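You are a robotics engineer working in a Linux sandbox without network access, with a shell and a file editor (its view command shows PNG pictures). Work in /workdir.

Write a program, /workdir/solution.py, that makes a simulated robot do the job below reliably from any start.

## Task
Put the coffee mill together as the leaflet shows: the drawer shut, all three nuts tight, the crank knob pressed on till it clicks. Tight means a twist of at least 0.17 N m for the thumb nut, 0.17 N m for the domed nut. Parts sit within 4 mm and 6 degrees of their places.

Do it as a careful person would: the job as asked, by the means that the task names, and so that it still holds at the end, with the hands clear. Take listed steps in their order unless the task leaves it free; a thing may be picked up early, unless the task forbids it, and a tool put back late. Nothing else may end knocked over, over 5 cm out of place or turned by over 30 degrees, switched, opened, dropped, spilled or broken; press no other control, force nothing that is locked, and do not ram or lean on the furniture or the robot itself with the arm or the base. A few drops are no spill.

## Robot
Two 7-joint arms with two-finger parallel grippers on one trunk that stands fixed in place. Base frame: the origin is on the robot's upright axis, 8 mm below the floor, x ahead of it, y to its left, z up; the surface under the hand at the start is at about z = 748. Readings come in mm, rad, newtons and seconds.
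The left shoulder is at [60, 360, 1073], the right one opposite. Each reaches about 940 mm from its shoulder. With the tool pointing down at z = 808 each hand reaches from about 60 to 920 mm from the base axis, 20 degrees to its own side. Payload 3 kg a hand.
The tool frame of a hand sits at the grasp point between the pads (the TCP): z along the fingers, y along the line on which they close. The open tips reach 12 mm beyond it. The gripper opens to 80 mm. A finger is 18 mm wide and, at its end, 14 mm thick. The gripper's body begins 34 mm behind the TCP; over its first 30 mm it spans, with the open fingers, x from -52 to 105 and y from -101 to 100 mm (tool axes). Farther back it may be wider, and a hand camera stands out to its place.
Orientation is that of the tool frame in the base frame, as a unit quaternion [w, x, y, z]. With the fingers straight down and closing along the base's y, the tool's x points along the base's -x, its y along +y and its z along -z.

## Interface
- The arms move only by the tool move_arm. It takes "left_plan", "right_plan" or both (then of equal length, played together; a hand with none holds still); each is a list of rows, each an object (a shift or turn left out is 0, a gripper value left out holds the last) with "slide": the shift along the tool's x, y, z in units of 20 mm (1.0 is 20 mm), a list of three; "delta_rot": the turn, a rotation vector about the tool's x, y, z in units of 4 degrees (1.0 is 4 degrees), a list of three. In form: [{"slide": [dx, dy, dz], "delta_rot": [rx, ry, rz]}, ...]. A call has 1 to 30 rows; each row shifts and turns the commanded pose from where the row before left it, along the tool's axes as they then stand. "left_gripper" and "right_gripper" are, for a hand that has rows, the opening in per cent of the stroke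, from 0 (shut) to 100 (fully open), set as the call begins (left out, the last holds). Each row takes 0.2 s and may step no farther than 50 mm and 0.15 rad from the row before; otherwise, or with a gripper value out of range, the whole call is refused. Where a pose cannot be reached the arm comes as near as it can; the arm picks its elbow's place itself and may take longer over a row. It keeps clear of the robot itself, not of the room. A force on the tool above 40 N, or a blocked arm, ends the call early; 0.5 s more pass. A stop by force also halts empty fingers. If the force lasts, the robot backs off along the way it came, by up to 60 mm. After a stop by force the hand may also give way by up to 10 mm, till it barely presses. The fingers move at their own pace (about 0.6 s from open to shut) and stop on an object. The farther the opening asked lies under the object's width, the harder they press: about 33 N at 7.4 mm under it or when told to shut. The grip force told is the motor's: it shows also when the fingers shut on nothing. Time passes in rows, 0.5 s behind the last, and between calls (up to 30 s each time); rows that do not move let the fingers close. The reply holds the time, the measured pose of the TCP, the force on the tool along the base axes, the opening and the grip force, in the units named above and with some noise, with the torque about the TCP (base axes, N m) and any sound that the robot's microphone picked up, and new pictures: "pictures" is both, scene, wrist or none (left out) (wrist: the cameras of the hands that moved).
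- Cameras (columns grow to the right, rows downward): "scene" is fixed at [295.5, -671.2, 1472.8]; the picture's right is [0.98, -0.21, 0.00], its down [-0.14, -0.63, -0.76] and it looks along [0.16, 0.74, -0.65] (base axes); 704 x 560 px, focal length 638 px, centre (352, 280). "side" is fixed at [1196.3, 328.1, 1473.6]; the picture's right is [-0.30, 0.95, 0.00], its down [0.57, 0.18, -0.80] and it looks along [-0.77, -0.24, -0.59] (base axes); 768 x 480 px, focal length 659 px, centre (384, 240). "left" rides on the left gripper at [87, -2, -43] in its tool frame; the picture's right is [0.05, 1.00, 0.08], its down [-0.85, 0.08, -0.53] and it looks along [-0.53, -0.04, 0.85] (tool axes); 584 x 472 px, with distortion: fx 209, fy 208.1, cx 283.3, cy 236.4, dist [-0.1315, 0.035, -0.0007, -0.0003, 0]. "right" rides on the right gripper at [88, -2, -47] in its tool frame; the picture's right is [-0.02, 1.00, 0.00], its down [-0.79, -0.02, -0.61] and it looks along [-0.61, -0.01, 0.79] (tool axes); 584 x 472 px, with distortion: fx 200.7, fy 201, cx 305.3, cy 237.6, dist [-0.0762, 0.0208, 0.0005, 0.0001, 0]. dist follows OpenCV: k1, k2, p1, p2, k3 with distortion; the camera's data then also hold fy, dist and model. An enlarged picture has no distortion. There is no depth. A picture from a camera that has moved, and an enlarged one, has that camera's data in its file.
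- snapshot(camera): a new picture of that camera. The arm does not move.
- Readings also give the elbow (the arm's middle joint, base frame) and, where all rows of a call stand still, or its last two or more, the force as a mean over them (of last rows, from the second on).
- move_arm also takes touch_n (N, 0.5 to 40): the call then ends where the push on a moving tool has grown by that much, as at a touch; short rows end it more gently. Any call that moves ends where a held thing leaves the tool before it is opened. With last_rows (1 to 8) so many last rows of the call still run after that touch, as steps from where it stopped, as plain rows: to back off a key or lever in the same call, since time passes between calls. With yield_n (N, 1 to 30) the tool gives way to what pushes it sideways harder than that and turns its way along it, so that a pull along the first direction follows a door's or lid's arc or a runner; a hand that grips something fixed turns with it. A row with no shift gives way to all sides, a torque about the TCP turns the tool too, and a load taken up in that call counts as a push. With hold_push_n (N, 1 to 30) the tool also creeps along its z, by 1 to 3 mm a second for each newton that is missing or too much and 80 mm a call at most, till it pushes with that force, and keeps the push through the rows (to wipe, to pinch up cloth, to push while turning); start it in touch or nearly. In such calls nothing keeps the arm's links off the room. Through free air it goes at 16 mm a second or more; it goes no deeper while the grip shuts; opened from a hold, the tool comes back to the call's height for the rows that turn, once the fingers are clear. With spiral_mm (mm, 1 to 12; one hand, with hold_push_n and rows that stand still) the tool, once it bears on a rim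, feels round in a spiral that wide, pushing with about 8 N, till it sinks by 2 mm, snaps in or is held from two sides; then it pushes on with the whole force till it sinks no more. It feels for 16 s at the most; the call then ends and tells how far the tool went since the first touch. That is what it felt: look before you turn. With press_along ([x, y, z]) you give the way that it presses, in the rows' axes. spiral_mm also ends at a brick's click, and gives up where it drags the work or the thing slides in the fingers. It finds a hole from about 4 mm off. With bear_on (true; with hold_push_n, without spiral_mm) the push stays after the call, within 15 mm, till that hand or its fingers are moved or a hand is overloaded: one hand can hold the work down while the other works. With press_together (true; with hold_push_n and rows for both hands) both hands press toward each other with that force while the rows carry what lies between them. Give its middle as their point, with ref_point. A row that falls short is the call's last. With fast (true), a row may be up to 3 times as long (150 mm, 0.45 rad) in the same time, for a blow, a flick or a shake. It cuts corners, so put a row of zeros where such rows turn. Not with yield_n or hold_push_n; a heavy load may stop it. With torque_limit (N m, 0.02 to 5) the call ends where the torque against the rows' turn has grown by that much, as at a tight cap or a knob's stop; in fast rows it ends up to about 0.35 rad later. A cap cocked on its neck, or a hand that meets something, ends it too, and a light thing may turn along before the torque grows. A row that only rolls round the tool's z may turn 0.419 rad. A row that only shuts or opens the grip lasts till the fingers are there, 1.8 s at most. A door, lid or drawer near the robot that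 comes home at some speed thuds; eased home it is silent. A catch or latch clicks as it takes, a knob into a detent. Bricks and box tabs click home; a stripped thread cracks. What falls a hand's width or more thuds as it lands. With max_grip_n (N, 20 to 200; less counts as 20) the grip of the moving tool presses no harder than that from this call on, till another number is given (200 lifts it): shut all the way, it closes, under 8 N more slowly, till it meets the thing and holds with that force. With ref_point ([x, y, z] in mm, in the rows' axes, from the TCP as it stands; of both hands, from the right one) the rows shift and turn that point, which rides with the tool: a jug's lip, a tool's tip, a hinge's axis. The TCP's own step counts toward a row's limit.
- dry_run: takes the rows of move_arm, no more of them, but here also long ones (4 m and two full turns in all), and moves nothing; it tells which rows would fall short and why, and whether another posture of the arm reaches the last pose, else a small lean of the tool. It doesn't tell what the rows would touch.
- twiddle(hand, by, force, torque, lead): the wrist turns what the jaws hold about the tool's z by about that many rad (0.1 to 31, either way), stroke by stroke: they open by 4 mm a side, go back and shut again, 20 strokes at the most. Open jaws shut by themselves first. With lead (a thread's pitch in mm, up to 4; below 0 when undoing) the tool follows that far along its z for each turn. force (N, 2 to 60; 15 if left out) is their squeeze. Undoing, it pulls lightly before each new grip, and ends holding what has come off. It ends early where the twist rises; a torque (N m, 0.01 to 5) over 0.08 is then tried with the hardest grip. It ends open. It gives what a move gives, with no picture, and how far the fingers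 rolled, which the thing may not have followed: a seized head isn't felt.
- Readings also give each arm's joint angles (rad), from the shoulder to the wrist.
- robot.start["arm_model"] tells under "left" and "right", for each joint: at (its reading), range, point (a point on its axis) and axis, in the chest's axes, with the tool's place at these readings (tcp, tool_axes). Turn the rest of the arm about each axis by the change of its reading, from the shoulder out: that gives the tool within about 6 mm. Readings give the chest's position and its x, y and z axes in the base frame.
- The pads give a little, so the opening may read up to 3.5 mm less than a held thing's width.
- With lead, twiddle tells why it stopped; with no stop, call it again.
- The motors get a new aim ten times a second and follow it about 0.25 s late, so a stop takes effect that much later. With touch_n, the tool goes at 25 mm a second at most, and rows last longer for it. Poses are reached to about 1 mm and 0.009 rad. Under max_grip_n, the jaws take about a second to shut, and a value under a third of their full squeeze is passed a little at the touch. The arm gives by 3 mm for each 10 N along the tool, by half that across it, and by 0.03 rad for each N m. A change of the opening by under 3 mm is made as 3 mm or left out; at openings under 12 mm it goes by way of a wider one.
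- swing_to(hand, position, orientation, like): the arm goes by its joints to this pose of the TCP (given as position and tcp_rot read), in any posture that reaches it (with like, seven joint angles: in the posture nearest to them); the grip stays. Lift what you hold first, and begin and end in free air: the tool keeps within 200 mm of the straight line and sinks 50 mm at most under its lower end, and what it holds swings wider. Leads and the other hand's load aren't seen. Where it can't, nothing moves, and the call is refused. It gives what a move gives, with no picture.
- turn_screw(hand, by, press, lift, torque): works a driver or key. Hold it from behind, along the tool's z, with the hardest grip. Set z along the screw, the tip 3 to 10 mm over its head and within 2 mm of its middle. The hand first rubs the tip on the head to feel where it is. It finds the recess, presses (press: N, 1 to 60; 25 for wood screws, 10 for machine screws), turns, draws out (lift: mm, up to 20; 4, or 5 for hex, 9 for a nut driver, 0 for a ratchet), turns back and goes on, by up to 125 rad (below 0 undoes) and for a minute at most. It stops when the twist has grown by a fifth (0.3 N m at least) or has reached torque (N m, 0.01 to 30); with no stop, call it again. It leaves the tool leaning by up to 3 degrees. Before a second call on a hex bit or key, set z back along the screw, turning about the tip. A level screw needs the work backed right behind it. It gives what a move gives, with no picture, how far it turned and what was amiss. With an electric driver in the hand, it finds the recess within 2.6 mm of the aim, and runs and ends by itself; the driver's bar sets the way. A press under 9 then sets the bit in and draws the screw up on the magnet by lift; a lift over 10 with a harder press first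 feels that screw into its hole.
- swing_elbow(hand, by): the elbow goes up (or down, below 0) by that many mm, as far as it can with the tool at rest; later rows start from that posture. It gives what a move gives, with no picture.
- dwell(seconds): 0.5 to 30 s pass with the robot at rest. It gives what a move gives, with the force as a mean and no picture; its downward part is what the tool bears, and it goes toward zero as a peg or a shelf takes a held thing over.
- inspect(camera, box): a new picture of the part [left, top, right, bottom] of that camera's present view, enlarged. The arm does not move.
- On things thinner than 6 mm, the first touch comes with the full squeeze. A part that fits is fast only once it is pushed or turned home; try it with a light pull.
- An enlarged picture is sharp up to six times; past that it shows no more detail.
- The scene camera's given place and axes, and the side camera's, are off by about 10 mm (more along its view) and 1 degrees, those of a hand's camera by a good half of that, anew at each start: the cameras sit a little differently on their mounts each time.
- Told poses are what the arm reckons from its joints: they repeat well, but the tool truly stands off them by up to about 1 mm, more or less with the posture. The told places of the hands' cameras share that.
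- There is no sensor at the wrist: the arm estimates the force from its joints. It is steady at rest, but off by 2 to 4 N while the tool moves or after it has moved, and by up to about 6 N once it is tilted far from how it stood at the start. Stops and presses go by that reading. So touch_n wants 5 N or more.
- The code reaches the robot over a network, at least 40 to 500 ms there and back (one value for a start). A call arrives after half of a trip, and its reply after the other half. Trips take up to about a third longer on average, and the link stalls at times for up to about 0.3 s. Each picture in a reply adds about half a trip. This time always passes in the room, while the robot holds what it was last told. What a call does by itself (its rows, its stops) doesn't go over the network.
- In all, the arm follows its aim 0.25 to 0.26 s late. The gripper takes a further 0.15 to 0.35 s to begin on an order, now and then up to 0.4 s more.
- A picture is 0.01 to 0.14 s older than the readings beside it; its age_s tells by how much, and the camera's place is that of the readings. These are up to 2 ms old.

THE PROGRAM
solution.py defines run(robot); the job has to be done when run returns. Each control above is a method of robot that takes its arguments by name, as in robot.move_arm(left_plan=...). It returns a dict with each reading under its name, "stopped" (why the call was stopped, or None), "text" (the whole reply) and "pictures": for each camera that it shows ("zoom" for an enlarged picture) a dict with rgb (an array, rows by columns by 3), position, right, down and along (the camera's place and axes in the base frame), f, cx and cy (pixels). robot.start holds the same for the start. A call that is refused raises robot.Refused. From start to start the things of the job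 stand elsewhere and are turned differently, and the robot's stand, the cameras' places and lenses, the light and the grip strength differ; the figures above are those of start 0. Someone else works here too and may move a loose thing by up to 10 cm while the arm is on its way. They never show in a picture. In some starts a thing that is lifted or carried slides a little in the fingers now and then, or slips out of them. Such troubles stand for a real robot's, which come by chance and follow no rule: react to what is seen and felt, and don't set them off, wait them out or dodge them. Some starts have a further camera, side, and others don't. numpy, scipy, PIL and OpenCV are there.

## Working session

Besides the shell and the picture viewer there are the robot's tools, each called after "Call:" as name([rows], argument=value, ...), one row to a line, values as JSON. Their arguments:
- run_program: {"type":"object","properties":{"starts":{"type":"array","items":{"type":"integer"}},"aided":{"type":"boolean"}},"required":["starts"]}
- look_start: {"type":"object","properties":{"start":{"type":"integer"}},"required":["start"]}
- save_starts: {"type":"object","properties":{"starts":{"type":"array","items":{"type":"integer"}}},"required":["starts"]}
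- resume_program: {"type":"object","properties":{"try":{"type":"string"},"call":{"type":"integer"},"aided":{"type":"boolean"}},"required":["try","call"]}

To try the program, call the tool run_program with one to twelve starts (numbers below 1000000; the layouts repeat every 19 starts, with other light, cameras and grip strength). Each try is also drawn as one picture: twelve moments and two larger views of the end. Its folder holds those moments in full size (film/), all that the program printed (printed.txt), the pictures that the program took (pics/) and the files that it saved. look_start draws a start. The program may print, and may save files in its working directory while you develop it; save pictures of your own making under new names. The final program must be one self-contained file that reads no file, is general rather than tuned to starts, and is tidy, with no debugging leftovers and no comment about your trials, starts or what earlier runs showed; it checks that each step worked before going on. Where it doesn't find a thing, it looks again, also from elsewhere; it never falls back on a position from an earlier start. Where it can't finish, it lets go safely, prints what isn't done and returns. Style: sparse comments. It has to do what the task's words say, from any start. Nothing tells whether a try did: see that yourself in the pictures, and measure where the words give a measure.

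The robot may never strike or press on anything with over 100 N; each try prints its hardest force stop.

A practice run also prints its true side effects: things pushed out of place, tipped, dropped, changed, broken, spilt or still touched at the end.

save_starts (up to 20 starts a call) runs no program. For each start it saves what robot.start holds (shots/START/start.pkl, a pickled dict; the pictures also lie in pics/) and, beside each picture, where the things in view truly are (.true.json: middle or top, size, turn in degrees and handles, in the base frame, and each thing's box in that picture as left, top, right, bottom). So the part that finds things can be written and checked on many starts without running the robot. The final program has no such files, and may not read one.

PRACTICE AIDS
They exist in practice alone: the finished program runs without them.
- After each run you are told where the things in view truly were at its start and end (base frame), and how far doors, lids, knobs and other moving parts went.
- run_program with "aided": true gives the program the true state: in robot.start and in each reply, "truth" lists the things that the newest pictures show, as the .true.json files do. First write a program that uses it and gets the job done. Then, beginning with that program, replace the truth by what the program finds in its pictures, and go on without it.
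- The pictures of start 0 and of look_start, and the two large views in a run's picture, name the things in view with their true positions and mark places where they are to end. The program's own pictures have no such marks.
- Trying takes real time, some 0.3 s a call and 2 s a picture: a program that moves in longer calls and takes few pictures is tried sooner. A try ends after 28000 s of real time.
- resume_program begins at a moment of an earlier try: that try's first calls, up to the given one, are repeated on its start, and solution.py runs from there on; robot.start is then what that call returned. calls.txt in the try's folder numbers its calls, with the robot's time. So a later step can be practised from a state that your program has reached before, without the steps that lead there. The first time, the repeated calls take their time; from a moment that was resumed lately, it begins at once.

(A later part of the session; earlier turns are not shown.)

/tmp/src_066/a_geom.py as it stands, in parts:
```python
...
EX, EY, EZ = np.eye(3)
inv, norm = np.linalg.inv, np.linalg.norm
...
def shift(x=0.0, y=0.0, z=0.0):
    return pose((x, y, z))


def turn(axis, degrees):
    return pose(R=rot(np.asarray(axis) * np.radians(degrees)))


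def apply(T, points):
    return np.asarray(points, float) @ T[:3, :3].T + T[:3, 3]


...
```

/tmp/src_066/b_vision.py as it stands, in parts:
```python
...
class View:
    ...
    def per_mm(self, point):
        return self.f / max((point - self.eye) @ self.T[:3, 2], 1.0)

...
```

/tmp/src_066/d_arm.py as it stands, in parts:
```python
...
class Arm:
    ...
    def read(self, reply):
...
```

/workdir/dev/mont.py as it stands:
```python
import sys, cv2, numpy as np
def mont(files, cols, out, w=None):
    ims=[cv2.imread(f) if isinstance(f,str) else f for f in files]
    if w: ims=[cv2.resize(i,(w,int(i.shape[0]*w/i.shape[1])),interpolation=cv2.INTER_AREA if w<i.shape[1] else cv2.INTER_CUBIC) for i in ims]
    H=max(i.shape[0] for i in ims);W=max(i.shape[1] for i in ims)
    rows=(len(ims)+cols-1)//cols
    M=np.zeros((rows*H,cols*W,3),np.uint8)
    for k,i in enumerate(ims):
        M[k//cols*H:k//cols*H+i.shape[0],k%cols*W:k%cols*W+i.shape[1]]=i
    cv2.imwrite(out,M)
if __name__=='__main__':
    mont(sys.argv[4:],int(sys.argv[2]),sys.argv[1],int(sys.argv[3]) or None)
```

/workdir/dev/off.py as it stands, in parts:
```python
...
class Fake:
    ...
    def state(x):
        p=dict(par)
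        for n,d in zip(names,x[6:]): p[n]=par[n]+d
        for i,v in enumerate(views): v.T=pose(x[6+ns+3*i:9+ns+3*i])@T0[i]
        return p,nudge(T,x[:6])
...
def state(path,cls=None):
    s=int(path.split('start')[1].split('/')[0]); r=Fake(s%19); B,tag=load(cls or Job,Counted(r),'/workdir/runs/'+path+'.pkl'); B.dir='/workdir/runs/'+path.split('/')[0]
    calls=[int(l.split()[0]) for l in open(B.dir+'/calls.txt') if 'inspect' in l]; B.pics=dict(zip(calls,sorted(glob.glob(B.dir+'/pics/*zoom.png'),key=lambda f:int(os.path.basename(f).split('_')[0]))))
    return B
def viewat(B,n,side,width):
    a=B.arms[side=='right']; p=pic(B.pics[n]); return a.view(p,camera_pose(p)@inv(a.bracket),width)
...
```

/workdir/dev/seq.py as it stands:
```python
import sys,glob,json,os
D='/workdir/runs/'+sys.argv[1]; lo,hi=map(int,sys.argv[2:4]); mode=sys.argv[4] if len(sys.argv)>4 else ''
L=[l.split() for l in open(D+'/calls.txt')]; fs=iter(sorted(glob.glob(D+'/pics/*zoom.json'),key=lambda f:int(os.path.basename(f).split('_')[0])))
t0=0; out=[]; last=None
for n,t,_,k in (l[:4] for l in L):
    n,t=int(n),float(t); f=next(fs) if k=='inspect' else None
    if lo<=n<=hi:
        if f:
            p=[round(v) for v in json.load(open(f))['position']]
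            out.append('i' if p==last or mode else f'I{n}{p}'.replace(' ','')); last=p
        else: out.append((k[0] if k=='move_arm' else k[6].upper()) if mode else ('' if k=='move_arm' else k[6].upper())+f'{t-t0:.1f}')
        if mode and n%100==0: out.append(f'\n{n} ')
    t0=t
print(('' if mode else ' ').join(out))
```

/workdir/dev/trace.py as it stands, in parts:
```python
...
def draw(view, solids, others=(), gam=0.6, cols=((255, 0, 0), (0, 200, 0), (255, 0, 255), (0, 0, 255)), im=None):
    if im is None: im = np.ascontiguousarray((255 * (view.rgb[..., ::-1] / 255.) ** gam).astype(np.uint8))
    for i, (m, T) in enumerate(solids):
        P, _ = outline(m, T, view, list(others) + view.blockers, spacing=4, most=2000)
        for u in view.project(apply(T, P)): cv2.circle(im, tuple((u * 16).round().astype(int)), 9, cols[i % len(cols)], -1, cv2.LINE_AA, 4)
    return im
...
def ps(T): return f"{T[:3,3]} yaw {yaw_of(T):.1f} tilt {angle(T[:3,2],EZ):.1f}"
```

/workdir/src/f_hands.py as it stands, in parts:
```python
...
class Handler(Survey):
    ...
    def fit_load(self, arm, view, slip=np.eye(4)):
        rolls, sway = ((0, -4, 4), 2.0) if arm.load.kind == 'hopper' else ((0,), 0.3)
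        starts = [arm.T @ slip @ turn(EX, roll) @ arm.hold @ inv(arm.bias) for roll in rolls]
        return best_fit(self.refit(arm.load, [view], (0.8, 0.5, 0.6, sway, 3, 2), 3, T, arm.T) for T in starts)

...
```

```bash
cd /workdir; grep -v -E "^    peck|^   stroke" runs/069_start165/log.txt | cut -c1-200 | sed -n 18,140p
```

```text
 find crank [([468.0, -33.0], 0.58)]
 find lid [([565.0, -222.0], 0.72), ([795.0, -7.0], 0.66)]
 find lid [([795.0, -7.0], 0.66)]
 find ring [([707.0, 493.0], 0.64)]
 find holder [([597.0, 534.0], 0.62)]
 find spindle [([631.0, 135.0], 0.58)]
 find setting ring [([532.0, 436.0], 0.6)]
 find knob [([488.0, 133.0], 0.7), ([471.0, 158.0], 0.43), ([477.0, 169.0], 0.4)]
 find sleeve [([513.0, 214.0], 0.61)]
 find thumb nut [([637.0, 232.0], 0.67), ([453.0, -148.0], 0.63), ([426.0, 92.0], 0.57)]
 find thumb nut [([453.0, -148.0], 0.63), ([426.0, 92.0], 0.57), ([634.0, 235.0], 0.34)]
 find domed nut [([427.0, 92.0], 0.6), ([515.0, 215.0], 0.35), ([633.0, 236.0], 0.33)]
  see domed nut [427.59  92.08 742.74] yaw 0.5 tilt 0.0 0.64 -0.35
front 2.06 [  77.06 -193.29  300.77]
== saved 78 survey t=120 n=78
site 3.5 [712.61 345.55 742.75] yaw -177.3 tilt 0.0 from [672.61 345.55 742.75] yaw -177.3 tilt 0.0
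carry ring to [672.   628.   742.55] yaw -15.0 tilt 0.0
take ring left 1.0 lean 0 open 14 t=120 n=78
  see ring [707.07 492.77 742.72] yaw -61.4 tilt 0.0 0.67 0.0
  see ring [706.95 493.46 742.61] yaw -64.6 tilt 0.0 0.66 0.0
  width 51.7 52.0 29.7 z -0.7
  inhand [0.7  0.6  0.81] yaw -0.1 tilt 0.4 0.6 51.7 vs grip [-0.38  0.08 -1.3 ] yaw 0.1 tilt 0.3
  set down [ 0.29 -0.22  0.03] yaw 0.0 tilt 0.1
take case left 1.1 lean 0 open 14 t=169 n=95
  see case [672.44 345.84 742.75] yaw -177.4 tilt 0.0 0.69 0.0
  see case [672.45 345.96 742.75] yaw -177.3 tilt 0.0 0.71 0.0
  width 40.7 40.8 30.3 z 0.7
  set down [-0.48 -1.08  1.03] yaw -0.1 tilt 0.9
  mill [-0.5  -2.33 -0.01] yaw -0.4 tilt 0.0 0.65
take drawer left 3.8 lean 20 open 14 t=200 n=117
  see drawer [345.28 495.02 742.79] yaw -146.9 tilt 0.0 0.6 0.0
  see drawer [345.33 494.44 742.8 ] yaw -146.7 tilt 0.0 0.61 0.0
  width 3.4 3.5 29.8 z 0.0
  inhand [-0.78 -0.33  0.45] yaw 0.5 tilt 0.4 0.63 3.4 vs grip [ 0.11  1.09 -0.96] yaw -0.4 tilt 0.7
  mill [ 0.14  0.88 -0.32] yaw 0.0 tilt 0.0 0.58
  mill [ 0.14  0.18 -0.41] yaw -0.0 tilt 0.0 0.55
  inhand [-0.05 -0.17 -0.1 ] yaw 0.2 tilt 0.5 0.67 3.4 vs grip [ 0.65  1.1  -1.3 ] yaw -0.6 tilt 0.4
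  mill [1.47 4.91 0.01] yaw 1.2 tilt 0.0 0.62
  drawer in 9.0 [0.2 1.2 0.3]
  inhand [-0.16 -0.04 -0.32] yaw 0.0 tilt 1.0 0.65 3.4 vs grip [ 1.37  1.25 -1.57] yaw -0.6 tilt 0.9
  mill [-1.31 14.43  0.27] yaw -0.2 tilt 0.0 0.51
  drawer in -2.1 [ 0.6  5.2 -0.6]
  inhand [ 0.19  0.48 -0.77] yaw -0.0 tilt 2.7 0.53 3.4 vs grip [-0.31  1.03  0.7 ] yaw -0.5 tilt 2.0
  mill [-0.53  9.37 -0.53] yaw 0.3 tilt 0.0 0.61
  drawer in 0.3 [ 0.3  6.9 -0.1]
  inhand [ 0.05  0.92 -0.67] yaw -0.3 tilt 0.7 0.55 3.4 vs grip [-0.72  0.86  1.3 ] yaw -0.2 tilt 1.2
the drawer did not go in; trying again
!! TROUBLE t=273 n=158 fit_part>mount>put_on 
== saved 158 (14, None) t=273 n=158
   > 284.1 left left hand out of reach, approached as far as the arm can: row 1
  elbow left 113 114 [-0.    0.61 -0.33  1.49  0.58  1.23 -2.05] (np.float64(0.9011315099857822), np.float64(0.35490333181639383))
  inhand [ 0.18 -0.01 -0.29] yaw 0.2 tilt 0.1 0.57 3.4 vs grip [-0.46  0.79  1.54] yaw -0.4 tilt 1.2
  mill [0.83 1.28 0.49] yaw -0.6 tilt 0.0 0.6
  mill [ 0.29  0.31 -0.38] yaw -0.2 tilt 0.0 0.58
  inhand [-0.01 -0.07 -0.12] yaw -0.2 tilt 0.1 0.57 3.4 vs grip [-0.49  0.69  1.63] yaw -0.2 tilt 1.2
  mill [-0.88  9.2   0.3 ] yaw -0.1 tilt 0.0 0.56
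  drawer in -0.1 [ 0.7  7.3 -0.2]
  inhand [ 0.21 -0.18  0.45] yaw -0.0 tilt 0.1 0.57 3.4 vs grip [-0.43  0.52  1.14] yaw -0.3 tilt 1.1
  mill [ 0.65  9.77 -0.31] yaw -1.0 tilt 0.0 0.58
  drawer in 0.3 [1.  6.5 0.1]
  inhand [-0.3   0.23 -0.19] yaw -0.4 tilt 0.2 0.55 3.4 vs grip [-0.87  0.6   1.43] yaw 0.1 tilt 1.2
  mill [-0.25  9.13  0.01] yaw 0.1 tilt 0.0 0.6
  drawer in 0.2 [-0.6  6.8  0.8]
  inhand [-0.02 -0.32 -0.11] yaw 0.1 tilt 0.1 0.56 3.4 vs grip [-0.44  0.74  1.46] yaw 0.0 tilt 1.2
the drawer did not go in; trying again
!! TROUBLE t=334 n=195 fit_part>mount>put_on 
== saved 195 (14, None) t=334 n=195
   > 345.0 left left hand out of reach, approached as far as the arm can: row 1
  elbow left 112 112 [ 0.03  0.6  -0.32  1.49  0.57  1.23 -2.02] (np.float64(0.7996769538522485), np.float64(0.1412697398067022))
  inhand [-0.06 -0.33  0.07] yaw 0.0 tilt 0.1 0.57 3.4 vs grip [-0.12  0.83  1.27] yaw -0.0 tilt 1.1
  mill [-0.1   0.04  0.24] yaw 0.2 tilt 0.0 0.62
  mill [ 0.26  0.31 -0.36] yaw -0.1 tilt 0.0 0.58
  inhand [-0.02  0.2   0.29] yaw 0.0 tilt 0.0 0.57 3.4 vs grip [-0.42  0.85  1.08] yaw -0.0 tilt 1.1
  mill [-0.38 10.19  0.06] yaw 0.3 tilt 0.0 0.57
  drawer in 0.2 [-1.1  6.8  0.7]
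  inhand [ 0.12 -0.13 -0.07] yaw 0.1 tilt 0.2 0.57 3.4 vs grip [-0.15  0.79  1.05] yaw -0.1 tilt 1.0
  mill [-0.22  9.34  0.04] yaw -0.4 tilt 0.0 0.57
  drawer in 0.3 [ 0.1  6.7 -0.5]
  inhand [ 0.04  0.22 -0.23] yaw -0.1 tilt 0.2 0.56 3.4 vs grip [-0.42  0.69  1.42] yaw -0.0 tilt 1.1
  mill [ 0.48 10.05  0.16] yaw -0.1 tilt 0.0 0.6
  drawer in -0.5 [-0.4  6.8  0.3]
  inhand [-0.08 -0.38  0.22] yaw 0.1 tilt 0.1 0.56 3.4 vs grip [-0.05  0.86  1.1 ] yaw -0.1 tilt 1.1
the drawer did not go in; trying again
!! TROUBLE t=394 n=232 fit_part>mount>put_on 
== saved 232 (14, None) t=394 n=232
   > 404.9 left left hand out of reach, approached as far as the arm can: row 1
  elbow left 113 113 [ 0.06  0.59 -0.29  1.51  0.57  1.2  -1.99] (np.float64(0.68314802232432), np.float64(0.3302273762431838))
  inhand [ 0.03 -0.29 -0.06] yaw -0.0 tilt 0.1 0.58 3.4 vs grip [0.16 0.81 1.1 ] yaw -0.1 tilt 1.2
  mill [-0.19 -0.56  0.29] yaw 0.3 tilt 0.0 0.62
  mill [ 0.19  0.34 -0.43] yaw -0.1 tilt 0.0 0.57
  inhand [-0.27 -1.28 -1.  ] yaw 0.3 tilt 0.9 0.64 3.4 vs grip [2.35 1.09 0.96] yaw -0.3 tilt 0.4
  mill [0.19 1.02 0.17] yaw -0.5 tilt 0.0 0.61
  drawer in 13.8 [ 0.3  1.4 -0.1]
  mill [-0.35  0.12  0.41] yaw 0.1 tilt 0.0 0.66
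  over drawer [   0.92 -112.74    8.2 ] yaw -0.1 tilt 3.8 [0.38, 0.25, 0.24, 0.24, 0.22, 0.21, 0.22, 0.22, 0.23, 0.23, 0.27, 0.26, 0.29, 0.3, 0.45, 0.63, 0.63, 0.39, 0.27, 0.28, 0.25, 0.24, 0.21, 0.21
 mounted drawer [56.48  3.4   3.78] t=429 n=256
== saved 256 (14, 2) t=429 n=256
  mill [ 0.49 -0.95 -0.43] yaw -0.0 tilt 0.0 0.57
  drawer at [   1.05 -112.82    8.38] yaw 0.0 tilt 3.2 0.67 
  knob width 17.4
  mill [-0.07 -0.05  0.04] yaw 0.1 tilt 0.0 0.54
  pushed [-0.6  -0.13 -0.78] yaw -0.1 tilt 0.5 [ 2.1  7.  -1.3]
  mill [0.05 0.27 0.14] yaw 0.0 tilt 0.0 0.73
  over drawer [ -0.54 -56.97  11.48] yaw -0.2 tilt 0.1 [0.02, 0.65, 0.65, 0.37, 0.37, 0.16, 0.14, 0.09, 0.07, 0.07, 0.03, 0.02, 0.02, 0.03, 0.02, 0.02, 0.02, 0.02, 0.02, 0.02, 0.02, 0.02, 0.02, 0.02, 
== saved 273 (3, None) t=463 n=273
take ring left 1.0 lean 0 open 14 t=463 n=273
  see ring [671.53 628.23 742.56] yaw -15.2 tilt 0.0 0.65 0.0
  see ring [671.47 628.43 742.5 ] yaw -16.9 tilt 0.0 0.68 0.0
  width 51.9 52.0 29.9 z -0.3
   > 484.0 left stopped in row 4 (left hand): the held thing left the tool; the commanded pose is now the measured one
the left arm stopped: the held thing left the tool; trying again
!! TROUBLE t=484 n=284 fit_part>mount>put_on>line_up>travel>fly>cross>go 
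== saved 284 (13, None) t=484 n=284
  other bridge [('[833.5   92.06 753.03] yaw 109.1 tilt 90.0', np.float64(0.12))]
  other thumb nut [('[631.65 227.26 742.74] yaw -0.0 tilt 0.0', np.float64(0.6))]
 find ring [([677.0, 570.0], 0.71), ([674.0, 569.0], 0.4), ([667.0, 570.0], 0.3)]
  see ring [677.22 570.25 742.55] yaw 1.2 tilt 0.0 0.66 0.0
take ring left 1.0 lean 0 open 14 t=499 n=297
  see ring [677.42 570.19 742.55] yaw -30.0 tilt 0.0 0.65 0.0
  see ring [677.1  570.25 742.48] yaw -31.1 tilt 0.0 0.68 0.0
  width 52.5 52.0 30.0 z -0.4
  inhand [ 0.09 -0.32 -0.04] yaw 0.4 tilt 0.3 0.66 52.5 vs grip [-0.13  0.03 -0.21] yaw -0.5 tilt 0.2
  mill [-0.54  0.41  0.66] yaw 0.1 tilt 0.0 0.7
```

View /workdir/runs/069_start165/film.png

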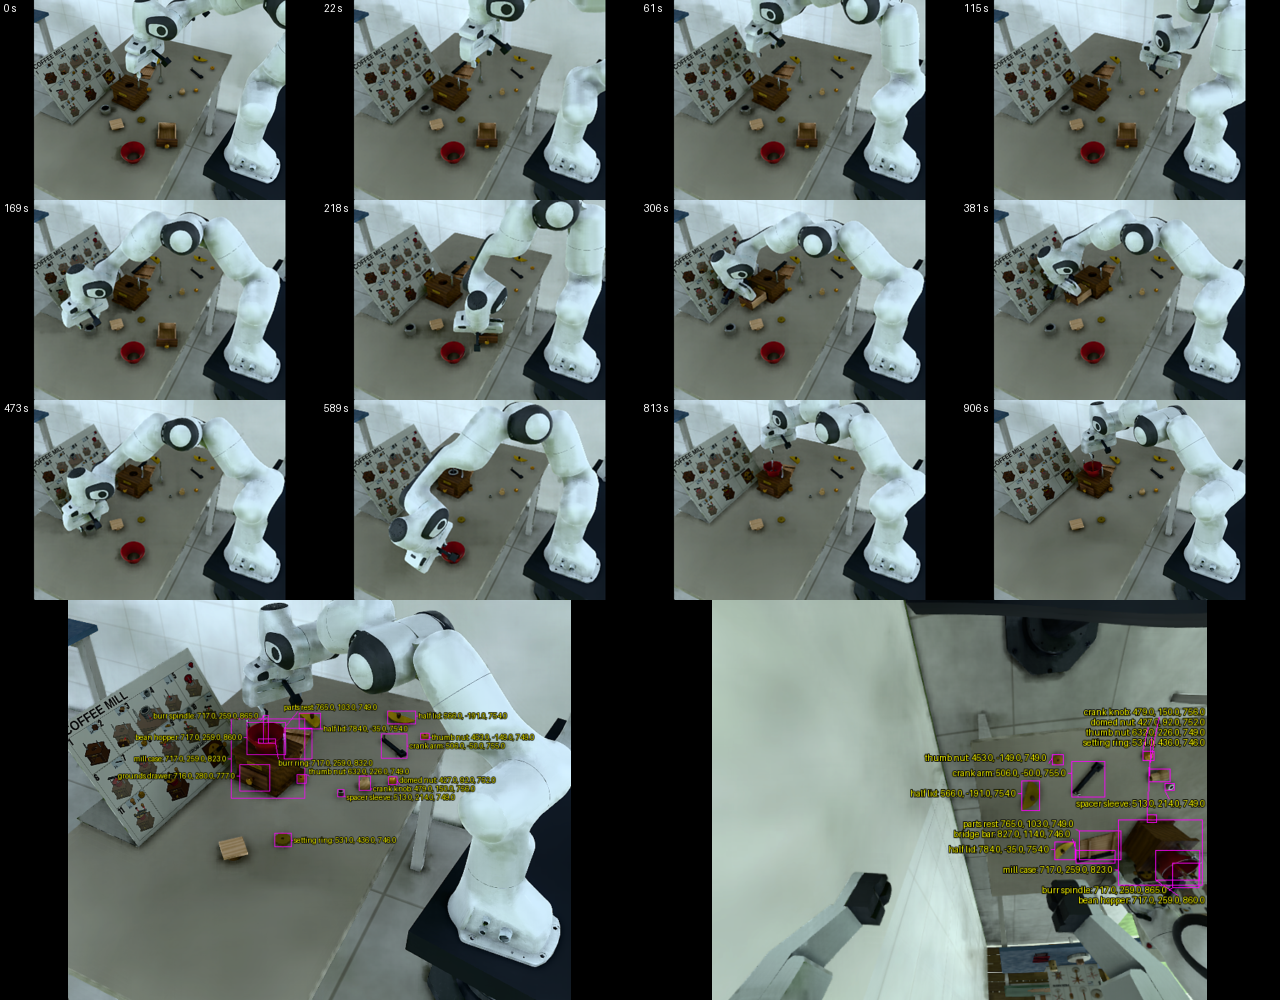

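```bash
cd /workdir; sed -n 1,297p src/b_vision.py | sed -n 1,175p; python3 dev/seq.py 069_start165 125 250 | grep -i inspect | cut -c1-150 | head -70
```

```text
# ---------------------------------------------------------------- pictures

class View:
    """An undistorted picture and the pose of its camera."""

    def __init__(self, picture, blockers=()):
        self.rgb = np.asarray(picture['rgb'])
        self.f, self.centre = picture['f'], np.array([picture['cx'], picture['cy']]) - 0.5
        self.T = camera_pose(picture)
        self.size = np.array(self.rgb.shape[1::-1])
        self.blockers = list(blockers)
        self.source = self.seen = self._slopes = None

    @property
    def eye(self):
        return self.T[:3, 3]

    def project(self, points, T=None):
        T = self.T if T is None else T
        X = (points - T[:3, 3]) @ T[:3, :3]
        return self.centre + self.f * X[..., :2] / np.maximum(X[..., 2:], 1.0)

    def rays(self, pixels):
        d = (np.asarray(pixels, float) - self.centre) / self.f
        return np.concatenate([d, np.ones_like(d[..., :1])], -1) @ self.T[:3, :3].T

    def inside(self, pixels, margin=3):
        within = ((pixels > margin) & (pixels < self.size - 1 - margin)).all(-1)
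        return within if self.seen is None else within & (sample(self.seen, pixels) > 0)

    def per_mm(self, point):
        return self.f / max((point - self.eye) @ self.T[:3, 2], 1.0)

    def slopes(self):
        if self._slopes is None:
            image = cv2.GaussianBlur(self.rgb.astype(np.float32), (0, 0), 1.0)
            self._slopes = [np.int16(cv2.Sobel(image, -1, 1, 0, scale=8)), np.int16(cv2.Sobel(image, -1, 0, 1, scale=8)),
                            np.int16(64 * (cv2.GaussianBlur(image.mean(2), (0, 0), 5.0) + 25.0))]
        return self._slopes

    def slope(self, pixels, normals):
        """The change of colour in the given directions and at right angles to them, and the local brightness."""
        gx, gy, level = (np.float32(sample(image, pixels)) for image in self.slopes())
        c, s = np.float32(normals[..., :1]), np.float32(normals[..., 1:])
        return norm(gx * c + gy * s, axis=-1), norm(gx * s - gy * c, axis=-1), level


def camera_pose(picture):
    u, _, vt = np.linalg.svd(np.array([picture['right'], picture['down'], picture['along']], float).T)
    return pose(picture['position'], u @ vt)


def sample(image, pixels):
    flat = np.asarray(pixels, np.float32).reshape(-1, 2)
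    grid = np.zeros((len(flat) // 1024 + 1, 1024, 2), np.float32)
    grid.reshape(-1, 2)[:len(flat)] = flat
    out = cv2.remap(image, grid, None, cv2.INTER_LINEAR, borderMode=cv2.BORDER_REPLICATE)
    return out.reshape(-1, *image.shape[2:])[:len(flat)].reshape(pixels.shape[:-1] + image.shape[2:])


def mosaic(tiles, bounds, f=640.0):
    """Pictures taken from one place, joined into one that looks straight down and takes in the bounds."""
    R = turn(EX, 180)[:3, :3]
    corners = (bounds - tiles[0].eye) @ R
    corners = f * np.clip(corners[:, :2] / np.maximum(corners[:, 2:], 1), -2, 2)
    lo = np.floor(corners.min(0))
    w, h = np.maximum(corners.max(0) - lo, 16).astype(int)
    view = View({'rgb': np.zeros((h, w, 3), np.uint8), 'f': f, 'cx': -lo[0], 'cy': -lo[1], 'position': tiles[0].eye,
                 'right': R[:, 0], 'down': R[:, 1], 'along': R[:, 2]})
    total, weight = np.zeros((h, w, 3), np.float32), np.zeros((h, w), np.float32)
    square = np.array([[-100, -100], [100, -100], [100, 100], [-100, 100]])
    for tile in tiles:
        pixels = tile.size / 2 + square
        H = cv2.getPerspectiveTransform(np.float32(pixels), np.float32(view.project(tile.eye + 300 * tile.rays(pixels))))
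        inset = np.minimum.outer(*(np.minimum(np.arange(n), np.arange(n)[::-1]) for n in tile.size[::-1]))
        share = cv2.warpPerspective(np.float32(np.maximum(inset - 2, 0)), H, (w, h))
        total += cv2.warpPerspective(cv2.GaussianBlur(tile.rgb, (0, 0), 0.6), H, (w, h)) * share[..., None]
        weight += share
    view.rgb[:] = total / np.maximum(weight, 1e-6)[..., None]
    view.seen = cv2.erode(np.uint8(weight > 0) & ~silhouette(view, tiles[0].blockers), np.ones((9, 9)), borderValue=0)
    return view


def silhouette(view, solids):
    mask = np.zeros(view.size[::-1], np.uint8)
    for mesh, T in solids:
        for triangle in np.int32(np.clip(view.project(apply(T, mesh.V)), -3e4, 3e4).round())[mesh.F]:
            cv2.fillConvexPoly(mask, triangle, 1)
    return mask


def hidden(points, eye, solids):
    """Which points lie behind one of the solids, given as (mesh, pose)."""
    d = points - eye
    reach = norm(d, axis=1)
    d = (d / reach[:, None]).astype(np.float32)
    out = np.zeros(len(points), bool)
    for mesh, T in solids:
        a, b, c = (apply(T, mesh.V) - eye)[mesh.F].transpose(1, 0, 2)
        n = np.cross(b - a, c - a)
        level = (n * a).sum(1)
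        front = level < 0
        a, b, c, n, level = a[front], b[front], c[front], n[front], level[front]
        within = np.ones((len(d), len(a)), bool)
        for p, q in ((a, b), (b, c), (c, a)):
            within &= d @ unit(np.cross(q, p)).T.astype(np.float32) > -1e-7
        i, j = np.nonzero(within)
        depth = level[j] / np.minimum((d[i] * n[j]).sum(1), -1e-9)
        out[i[(depth > 0) & (depth < reach[i] - 0.4)]] = True
    return out


def outline(mesh, T, view, others=(), spacing=4.0, most=500):
    """Points on the edges of a mesh that show in a view, and their directions, in the mesh's frame."""
    pairs, n1, n2, sharp = mesh.edges()
    sight = apply(inv(T), view.eye) - mesh.V[pairs[:, 0]]
    f1, f2 = (n1 * sight).sum(1) > 0, (n2 * sight).sum(1) > 0
    pairs = pairs[(f1 != f2) | (sharp & f1)]
    ends = view.project(apply(T, mesh.V))[pairs]
    run = np.r_[0, np.cumsum(np.minimum(norm(ends[:, 1] - ends[:, 0], axis=1), 3000))]
    at = np.arange(spacing / 2, run[-1], spacing)
    k = np.searchsorted(run, at) - 1
    part = ((at - run[k]) / (run[k + 1] - run[k]))[:, None]
    a, b = mesh.V[pairs[k, 0]], mesh.V[pairs[k, 1]]
    points = a + part * (b - a)
    world = apply(T, points)
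    keep = np.flatnonzero(view.inside(view.project(world)))
    keep = keep[::len(keep) // (2 * most) + 1]
    keep = keep[~hidden(world[keep], view.eye, [(mesh, T), *others])]
    outline.last = pairs[k][keep], part[keep]  #DEV
    return points[keep], unit(b - a)[keep]


def edge_normals(view, points, directions):
    pixels = view.project(points)
    t = unit(view.project(points + 0.1 * directions) - pixels)
    return pixels, np.stack([-t[..., 1], t[..., 0]], -1)


def saturate(contrast):
    return contrast ** 2 / (contrast ** 2 + 0.035 ** 2)


class Match:
    """The picture's edges near the outline of a mesh: up to four for each outline point."""

    def __init__(self, mesh, T, view, others, reach):
        self.view = view
        self.points, directions = outline(mesh, T, view, others)
        self.source = outline.last  #DEV
        self.pixels, self.normals = edge_normals(view, apply(T, self.points), directions @ T[:3, :3].T)
        steps = np.arange(-np.ceil(reach) - 2, np.ceil(reach) + 2.1, 0.5)
        n = self.normals[:, None]
        line = self.pixels[:, None] + n * steps[:, None]
        along = n[..., ::-1] * [1.5, -1.5]
        g, grain, level = np.mean([view.slope(line + k * along, n) for k in (-1, 0, 1)], 0)
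        lo, mid, hi = g[:, :-2], g[:, 1:-1], g[:, 2:]
        contrast = (np.maximum(g - grain, 0) / level * view.inside(line, 1))[:, 1:-1] * (mid > lo) * (mid >= hi)
        place = steps[1:-1] + 0.25 * (hi - lo) / np.maximum(2 * mid - lo - hi, 1e-6) * (contrast > 0)
        best = np.argsort(-contrast, axis=1)[:, :4]
        self.offsets = np.take_along_axis(place, best, 1)
        contrast = np.take_along_axis(contrast, best, 1)
        self.strength = saturate(contrast) * np.sqrt(contrast / (contrast[:, :1] + 1e-6))

    def across(self, pixels):
        return ((pixels - self.pixels) * self.normals).sum(1)

    def pull(self, at, sigma):
        gap = self.offsets - at[:, None]
        w = self.strength * np.exp(-0.5 * (gap / sigma) ** 2)
        total = w.sum(1)
        return (w * gap).sum(1) / (total + 1e-9), total / (total + 0.25)
```

```bash
cd /workdir && sed -n 175,225p src/b_vision.py; grep -n "def best_fit" -A10 src/*.py; sed -n '120,250p' runs/069_start165/calls.txt | cut -c1-60 | awk '{printf "%s %s %s | ", $1,$2,$3} NR%6==0{print ""}'; cat dev/seq.py
```

```text
def settle(matches, place, x, prior, sigmas):
    """Moves the parameters x so that the outlines, at place(x) across their edges, meet the picture's edges."""
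    for sigma in sigmas:
        at = place(x)
        flat = np.concatenate(at)
        J = np.array([(np.concatenate(place(x + 1e-2 * e)) - flat) / 1e-2 for e in np.eye(len(x))]).T
        splits = np.cumsum([len(a) for a in at])[:-1]
        dx = np.zeros(len(x))
        for _ in range(6):
            pulls = [m.pull(a, sigma) for m, a in zip(matches, np.split(flat + J @ dx, splits))]
            gap, w = (np.concatenate(v) for v in zip(*pulls))
            JW = J.T * w / (3 * sigma) ** 2
            dx += np.linalg.solve(JW @ J + np.diag(prior ** -2.0), JW @ gap - (x + dx) / prior ** 2)
        x = x + dx
    return x


def fit(mesh, T, views, prior, reach, others=(), axes=None):
    """The pose near T at which a mesh meets the edges in the views, and the share of its outline found there.

    prior: how far it may be off, as shifts (mm) and turns (degrees) along the given axes.
    reach: how far from its outline edges are sought at first (mm).
    """
    axes = np.eye(3) if axes is None else axes[:3, :3]
    x, prior = np.zeros(6), np.maximum(np.asarray(prior, float), 1e-3)
    reach = max(reach * np.mean([v.per_mm(apply(T, mesh.V.mean(0))) for v in views]), 4.0)

    def posed(x):
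        return nudge(T, np.r_[axes @ x[:3], axes @ x[3:]])

    def place(x):
        return [m.across(m.view.project(apply(posed(x), m.points))) for m in matches]

    for r in np.geomspace(reach, 3.0, 2 + int(np.log2(reach / 3.0) * 1.3)):
        matches = [Match(mesh, posed(x), v, [*others, *v.blockers], r) for v in views]
        x = settle(matches, place, x, prior, [r / 2, r / 3.2])
    found = np.concatenate([m.pull(a, 1.2)[1] for m, a in zip(matches, place(x))])
    quality = found.sum() / (len(found) + 10)
    trace_fit(mesh, T, posed(x), views, others, quality)  #DEV
    return posed(x), quality


def best_fit(fits):
    return max(fits, key=lambda f: f[1])


def clearly_better(new, old):
    return new if new[1] > old[1] + 0.07 else old

src/b_vision.py:219:def best_fit(fits):
src/b_vision.py-220-    return max(fits, key=lambda f: f[1])
src/b_vision.py-221-
src/b_vision.py-222-
src/b_vision.py-223-def clearly_better(new, old):
src/b_vision.py-224-    return new if new[1] > old[1] + 0.07 else old
src/b_vision.py-225-
src/b_vision.py-226-
src/b_vision.py-227-class EdgeMap:
src/b_vision.py-228-    """For a view that looks straight down: how well each place shows an edge of each of eight directions."""
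src/b_vision.py-229-    SEEN = 1024
120 209.3 s | 121 209.4 s | 122 210.7 s | 123 213.9 s | 124 215.0 s | 125 216.4 s | 
126 218.3 s | 127 223.5 s | 128 223.7 s | 129 223.9 s | 130 224.2 s | 131 228.2 s | 
132 228.3 s | 133 228.7 s | 134 231.3 s | 135 232.3 s | 136 233.4 s | 137 239.7 s | 
138 239.9 s | 139 242.1 s | 140 243.6 s | 141 243.8 s | 142 245.8 s | 143 246.8 s | 
144 247.9 s | 145 254.2 s | 146 254.4 s | 147 256.0 s | 148 257.4 s | 149 257.6 s | 
150 259.6 s | 151 260.6 s | 152 261.7 s | 153 267.6 s | 154 267.8 s | 155 269.6 s | 
156 271.1 s | 157 271.3 s | 158 273.2 s | 159 274.3 s | 160 276.8 s | 161 279.7 s | 
162 280.7 s | 163 283.0 s | 164 284.1 s | 165 284.2 s | 166 284.5 s | 167 284.8 s | 
168 288.8 s | 169 288.9 s | 170 289.3 s | 171 291.7 s | 172 292.8 s | 173 293.8 s | 
174 300.2 s | 175 300.3 s | 176 302.2 s | 177 303.6 s | 178 303.8 s | 179 305.8 s | 
180 306.8 s | 181 308.1 s | 182 314.5 s | 183 314.7 s | 184 316.5 s | 185 318.0 s | 
186 318.2 s | 187 320.2 s | 188 321.3 s | 189 322.4 s | 190 328.3 s | 191 328.4 s | 
192 330.2 s | 193 331.7 s | 194 331.9 s | 195 333.9 s | 196 335.0 s | 197 337.5 s | 
198 340.4 s | 199 341.5 s | 200 344.0 s | 201 345.0 s | 202 345.2 s | 203 345.4 s | 
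204 345.7 s | 205 349.7 s | 206 349.9 s | 207 350.2 s | 208 352.4 s | 209 353.5 s | 
210 354.6 s | 211 360.8 s | 212 361.0 s | 213 362.8 s | 214 364.3 s | 215 364.5 s | 
216 366.5 s | 217 367.6 s | 218 368.7 s | 219 374.9 s | 220 375.1 s | 221 376.9 s | 
222 378.4 s | 223 378.6 s | 224 380.5 s | 225 381.6 s | 226 382.7 s | 227 388.5 s | 
228 388.7 s | 229 390.5 s | 230 392.0 s | 231 392.1 s | 232 394.2 s | 233 395.2 s | 
234 397.7 s | 235 400.6 s | 236 401.6 s | 237 403.9 s | 238 404.9 s | 239 405.2 s | 
240 405.4 s | 241 405.7 s | 242 409.7 s | 243 409.8 s | 244 410.2 s | 245 412.6 s | 
246 413.7 s | 247 414.8 s | 248 421.0 s | 249 421.2 s | 250 424.2 s | import sys,glob,json,os
D='/workdir/runs/'+sys.argv[1]; lo,hi=map(int,sys.argv[2:4]); mode=sys.argv[4] if len(sys.argv)>4 else ''
L=[l.split() for l in open(D+'/calls.txt')]; fs=iter(sorted(glob.glob(D+'/pics/*zoom.json'),key=lambda f:int(os.path.basename(f).split('_')[0])))
t0=0; out=[]; last=None
for n,t,_,k in (l[:4] for l in L):
    n,t=int(n),float(t); f=next(fs) if k=='inspect' else None
    if lo<=n<=hi:
        if f:
            p=[round(v) for v in json.load(open(f))['position']]
            out.append('i' if p==last or mode else f'I{n}{p}'.replace(' ','')); last=p
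        else: out.append((k[0] if k=='move_arm' else k[6].upper()) if mode else ('' if k=='move_arm' else k[6].upper())+f'{t-t0:.1f}')
        if mode and n%100==0: out.append(f'\n{n} ')
    t0=t
print(('' if mode else ' ').join(out))
```

```bash
cd /workdir; cat > /tmp/d4.py <<'E'
exec(open('/workdir/dev/off.py').read())
B=state('069_start165/state_195'); arm=B.arms[0]; d=arm.load; H0=arm.hold.copy()
ims=[]
for n in (127,133,141,149,157,170,178,186,194,207,231,239,244):
    if n not in B.pics: print(n,'-'); continue
    v=viewat(B,n,'left',3.4); arm.told=v.source[1]
    out=[]
    for dx in (0,-2.5,2.5):
        for pitch in (0,-1.5,1.5):
            T,q=B.fit_load(arm,v,shift(dx)@turn(EY,pitch)); h=inv(arm.T)@T
            out.append((q,apply(inv(H0)@h,[0,101,20])-[0,101,20],T,(dx,pitch)))
    best=max(out,key=lambda o:o[0])
    print(n,round(v.per_mm(d.T[:3,3]),1),'plain',round(out[0][0],2),out[0][1],'best',round(best[0],2),best[1],best[3],[round(float(o[0]),2) for o in out])
    if n in (207,244): ims+= [np.ascontiguousarray(draw(v,[(d.mesh,T)],())[::-1,::-1]) for T in (out[0][2],best[2])]
mont(ims,2,'/workdir/v/a.png',760)
print(arm.grip.G.round(2))
E
python3 /tmp/d4.py
```

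```text
127 -
133 2.0 plain 0.66 [-0.74 -0.71  3.24] best 0.67 [-0.62 -0.68  3.36] (-2.5, 1.5) [0.66, 0.62, 0.66, 0.63, 0.61, 0.67, 0.65, 0.64, 0.63]
141 2.1 plain 0.62 [-0.65 -0.54  4.96] best 0.64 [-0.69 -0.63  5.1 ] (-2.5, 1.5) [0.62, 0.6, 0.63, 0.6, 0.59, 0.64, 0.61, 0.63, 0.58]
149 2.3 plain 0.56 [-0.5   0.74 -0.4 ] best 0.56 [-0.5   0.74 -0.4 ] (0, 0) [0.56, 0.56, 0.52, 0.56, 0.54, 0.54, 0.48, 0.56, 0.48]
157 2.4 plain 0.54 [-0.16 -0.5   5.3 ] best 0.65 [-0.72 -0.9  10.26] (-2.5, 0) [0.54, 0.56, 0.54, 0.65, 0.56, 0.56, 0.49, 0.54, 0.47]
170 2.4 plain 0.57 [-0.26  0.51 -0.1 ] best 0.58 [-0.3   0.83 -0.03] (0, -1.5) [0.57, 0.58, 0.55, 0.57, 0.55, 0.56, 0.55, 0.57, 0.48]
178 2.6 plain 0.57 [-0.39  0.19  0.37] best 0.57 [-0.25  0.62  0.47] (-2.5, 0) [0.57, 0.57, 0.57, 0.57, 0.52, 0.57, 0.57, 0.57, 0.48]
186 2.8 plain 0.56 [-0.17  0.39  0.01] best 0.56 [0.04 0.72 0.02] (0, -1.5) [0.56, 0.56, 0.55, 0.56, 0.55, 0.55, 0.51, 0.55, 0.48]
194 3.0 plain 0.57 [-0.15  0.16  0.34] best 0.57 [-0.15  0.16  0.34] (0, 0) [0.57, 0.57, 0.56, 0.56, 0.55, 0.56, 0.56, 0.56, 0.48]
207 2.9 plain 0.57 [-0.15  0.15  0.29] best 0.58 [ 0.03 -0.37  2.78] (2.5, -1.5) [0.57, 0.57, 0.55, 0.56, 0.51, 0.57, 0.54, 0.58, 0.47]
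231 3.8 plain 0.56 [-0.28 -0.42  2.26] best 0.62 [-0.35 -1.39  9.22] (-2.5, 0) [0.56, 0.62, 0.56, 0.62, 0.55, 0.62, 0.56, 0.56, 0.51]
239 1.8 plain 0.58 [-0.33 -0.27  0.22] best 0.58 [-0.33 -0.27  0.22] (0, 0) [0.58, 0.57, 0.57, 0.56, 0.53, 0.58, 0.57, 0.58, 0.5]
244 3.7 plain 0.64 [-0.62 -2.02  1.01] best 0.64 [-0.62 -2.02  1.01] (0, 0) [0.64, 0.61, 0.63, 0.53, 0.46, 0.62, 0.63, 0.61, 0.64]
[[ -0.    -1.     0.   -37.15]
 [ -0.94   0.     0.34  17.8 ]
 [ -0.34   0.    -0.94  39.55]
 [  0.     0.     0.     1.  ]]
```

View /workdir/v/a.png

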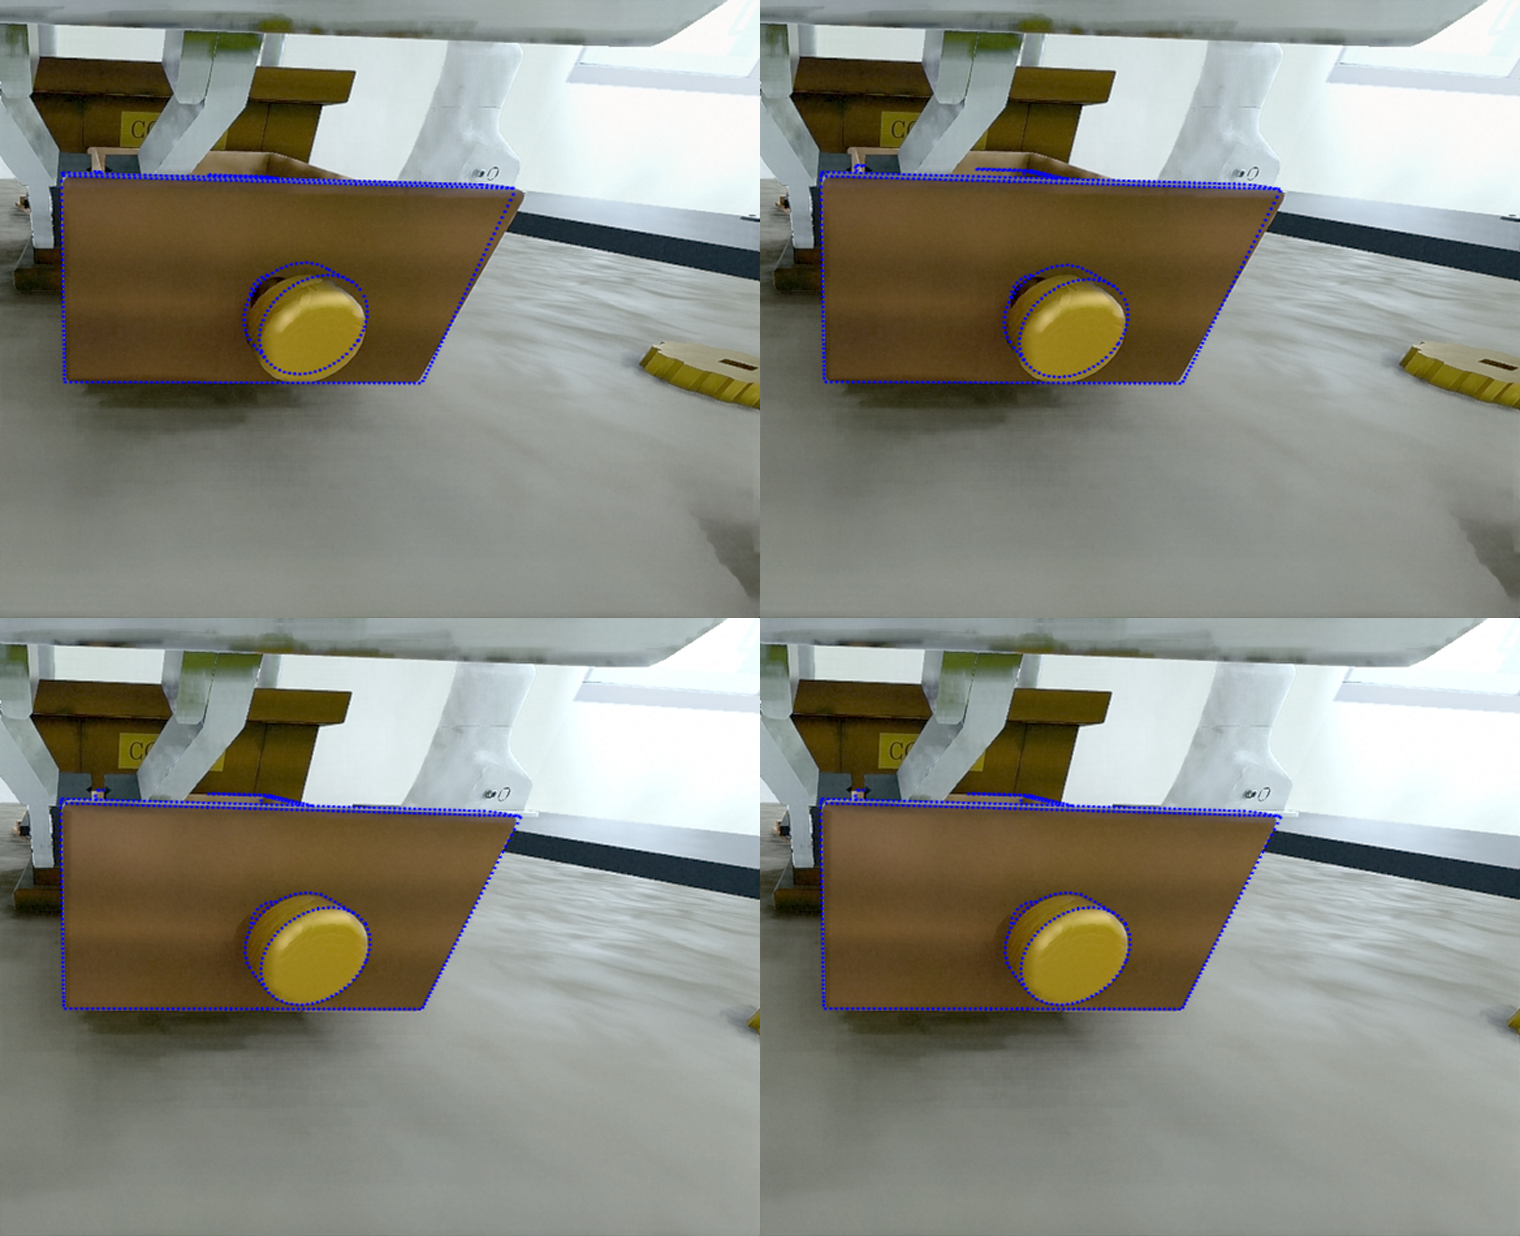

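```bash
cd /workdir && cat > /tmp/d4.py <<'E'
exec(open('/workdir/dev/off.py').read())
B=state('069_start165/state_195'); arm=B.arms[0]; d=arm.load; H0=arm.hold.copy()
for n in (128,133,141,149,157,170,178,186,194,207,215,223,231,239,244):
    if n not in B.pics: print(n,'-'); continue
    v=viewat(B,n,'left',3.4); arm.told=v.source[1]
    for name,H in (('hold',H0),('nominal',inv(arm.grip.G))):
        arm.hold=H; out=[]
        for pitch in (-8,-6,-4,-2,0,2,4,6,8):
            T,q=B.fit_load(arm,v,turn(EY,pitch)); h=inv(arm.T)@T
            out.append((q,apply(inv(H0)@h,[0,101,20])-[0,101,20],T,pitch,h))
        best=max(out,key=lambda o:o[0])
        print(n,name[:3],'best',round(best[0],2),best[1],best[3],[round(float(o[0]),2) for o in out],ps(best[4]@arm.grip.G))
E
python3 /tmp/d4.py
```

```text
128 hol best 0.64 [-1.09 -1.11  0.45] 2 [0.24, 0.31, 0.48, 0.59, 0.63, 0.64, 0.61, 0.59, 0.42] [ 0.25  1.02 -0.23] yaw -0.6 tilt 1.8
128 nom best 0.62 [-0.66 -1.1  -0.37] 2 [0.25, 0.48, 0.58, 0.6, 0.62, 0.62, 0.58, 0.51, 0.29] [0.08 0.84 0.09] yaw -0.5 tilt 2.2
133 hol best 0.66 [-0.9 -1.   0.8] 2 [0.29, 0.41, 0.6, 0.62, 0.66, 0.66, 0.63, 0.57, 0.53] [ 0.13  1.07 -0.17] yaw -0.4 tilt 1.5
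133 nom best 0.65 [-0.43 -0.61  3.22] 0 [0.31, 0.49, 0.6, 0.62, 0.65, 0.64, 0.58, 0.55, 0.43] [ 0.07  0.89 -0.31] yaw -0.4 tilt 0.1
141 hol best 0.62 [-0.89 -0.84  1.4 ] 2 [0.37, 0.45, 0.58, 0.6, 0.62, 0.62, 0.59, 0.44, 0.39] [ 0.16  0.98 -0.16] yaw -0.4 tilt 1.1
141 nom best 0.63 [-0.55 -0.58  4.97] 0 [0.39, 0.52, 0.59, 0.6, 0.63, 0.6, 0.56, 0.41, 0.4] [ 0.37  0.92 -0.51] yaw -0.5 tilt 1.0
149 hol best 0.63 [-0.58 -0.5  11.08] -4 [0.6, 0.61, 0.63, 0.55, 0.56, 0.53, 0.44, 0.41, 0.36] [ 1.03  0.91 -1.12] yaw -0.3 tilt 5.1
149 nom best 0.64 [-0.17 -0.35 11.07] -4 [0.6, 0.6, 0.64, 0.64, 0.53, 0.52, 0.44, 0.33, 0.36] [ 0.84  0.75 -0.95] yaw -0.3 tilt 5.0
157 hol best 0.61 [-0.25 -0.55 10.35] -4 [0.6, 0.61, 0.61, 0.56, 0.54, 0.52, 0.48, 0.36, 0.32] [ 0.94  0.75 -1.05] yaw -0.2 tilt 4.6
157 nom best 0.64 [-0.56 -0.86 10.21] -2 [0.59, 0.6, 0.62, 0.64, 0.55, 0.52, 0.44, 0.33, 0.32] [ 1.23  0.9  -1.27] yaw -0.4 tilt 4.4
170 hol best 0.62 [ 0.56  0.27 10.09] -6 [0.6, 0.62, 0.61, 0.57, 0.57, 0.56, 0.48, 0.35, 0.32] [ 0.32  0.24 -0.16] yaw 0.1 tilt 4.9
170 nom best 0.65 [-0.45 -0.71 10.14] -2 [0.59, 0.6, 0.62, 0.65, 0.55, 0.52, 0.47, 0.31, 0.32] [ 1.1   0.85 -1.12] yaw -0.3 tilt 4.4
178 hol best 0.61 [ 0.37 -0.25  9.44] -4 [0.53, 0.6, 0.61, 0.58, 0.57, 0.56, 0.52, 0.35, 0.33] [ 0.67  0.45 -0.4 ] yaw 0.0 tilt 4.4
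178 nom best 0.65 [-0.49 -0.98  9.32] -2 [0.59, 0.6, 0.61, 0.65, 0.57, 0.53, 0.49, 0.34, 0.33] [ 1.22  0.86 -1.25] yaw -0.4 tilt 3.8
186 hol best 0.62 [ 0.75  0.13 10.21] -6 [0.61, 0.62, 0.59, 0.57, 0.56, 0.53, 0.5, 0.36, 0.32] [ 0.44  0.18 -0.13] yaw 0.2 tilt 5.0
186 nom best 0.63 [-0.43 -0.93 10.09] -2 [0.57, 0.6, 0.62, 0.63, 0.54, 0.52, 0.49, 0.3, 0.32] [ 1.28  0.85 -1.22] yaw -0.3 tilt 4.4
194 hol best 0.59 [ 0.44 -0.35  9.65] -4 [0.44, 0.59, 0.59, 0.56, 0.57, 0.54, 0.49, 0.42, 0.31] [ 0.82  0.32 -0.44] yaw 0.0 tilt 4.5
194 nom best 0.62 [-0.36 -1.13  9.55] -2 [0.58, 0.59, 0.58, 0.62, 0.56, 0.55, 0.5, 0.32, 0.31] [ 1.32  0.79 -1.4 ] yaw -0.3 tilt 3.9
207 hol best 0.62 [ 0.38 -0.34  9.73] -4 [0.59, 0.61, 0.62, 0.56, 0.57, 0.55, 0.52, 0.35, 0.32] [ 0.84  0.41 -0.39] yaw 0.1 tilt 4.6
207 nom best 0.62 [-0.24 -0.97  9.36] -2 [0.6, 0.62, 0.61, 0.62, 0.56, 0.53, 0.47, 0.32, 0.32] [ 1.18  0.76 -1.19] yaw -0.2 tilt 3.9
215 hol best 0.6 [ 0.49 -0.5   9.12] -4 [0.43, 0.6, 0.6, 0.55, 0.57, 0.56, 0.49, 0.4, 0.33] [ 0.81  0.42 -0.48] yaw 0.1 tilt 4.1
215 nom best 0.64 [-0.26 -1.19  9.02] -2 [0.59, 0.59, 0.6, 0.64, 0.57, 0.54, 0.48, 0.34, 0.33] [ 1.3   0.8  -1.29] yaw -0.3 tilt 3.6
223 hol best 0.61 [ 0.57 -0.45 10.06] -4 [0.58, 0.6, 0.61, 0.57, 0.57, 0.56, 0.5, 0.37, 0.35] [ 0.97  0.34 -0.35] yaw 0.1 tilt 4.9
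223 nom best 0.62 [-0.26 -1.26  9.78] -2 [0.58, 0.6, 0.61, 0.62, 0.56, 0.53, 0.49, 0.36, 0.34] [ 1.53  0.81 -1.26] yaw -0.3 tilt 4.2
231 hol best 0.61 [-0.41 -1.42  9.32] -2 [0.41, 0.58, 0.59, 0.61, 0.56, 0.56, 0.5, 0.4, 0.29] [ 1.56  0.87 -1.46] yaw -0.2 tilt 3.8
231 nom best 0.61 [-0.41 -1.53  8.64] 0 [0.58, 0.59, 0.57, 0.61, 0.61, 0.56, 0.48, 0.32, 0.32] [ 1.62  0.87 -1.38] yaw -0.3 tilt 3.4
239 hol best 0.62 [ 0.73 -0.3   9.47] -6 [0.41, 0.62, 0.61, 0.56, 0.58, 0.57, 0.52, 0.46, 0.32] [ 0.76  0.17 -0.26] yaw 0.1 tilt 4.5
239 nom best 0.62 [-0.2  -1.29  9.3 ] -2 [0.59, 0.59, 0.6, 0.62, 0.57, 0.53, 0.48, 0.32, 0.31] [ 1.5   0.77 -1.19] yaw -0.2 tilt 3.9
244 hol best 0.64 [-0.62 -2.02  1.01] 0 [0.44, 0.47, 0.55, 0.61, 0.64, 0.63, 0.62, 0.45, 0.34] [2.17 0.91 1.07] yaw -0.2 tilt 0.5
244 nom best 0.62 [-0.62 -2.01  0.96] 0 [0.36, 0.44, 0.49, 0.62, 0.62, 0.6, 0.48, 0.29, 0.23] [2.23 0.89 1.18] yaw -0.4 tilt 0.2
```

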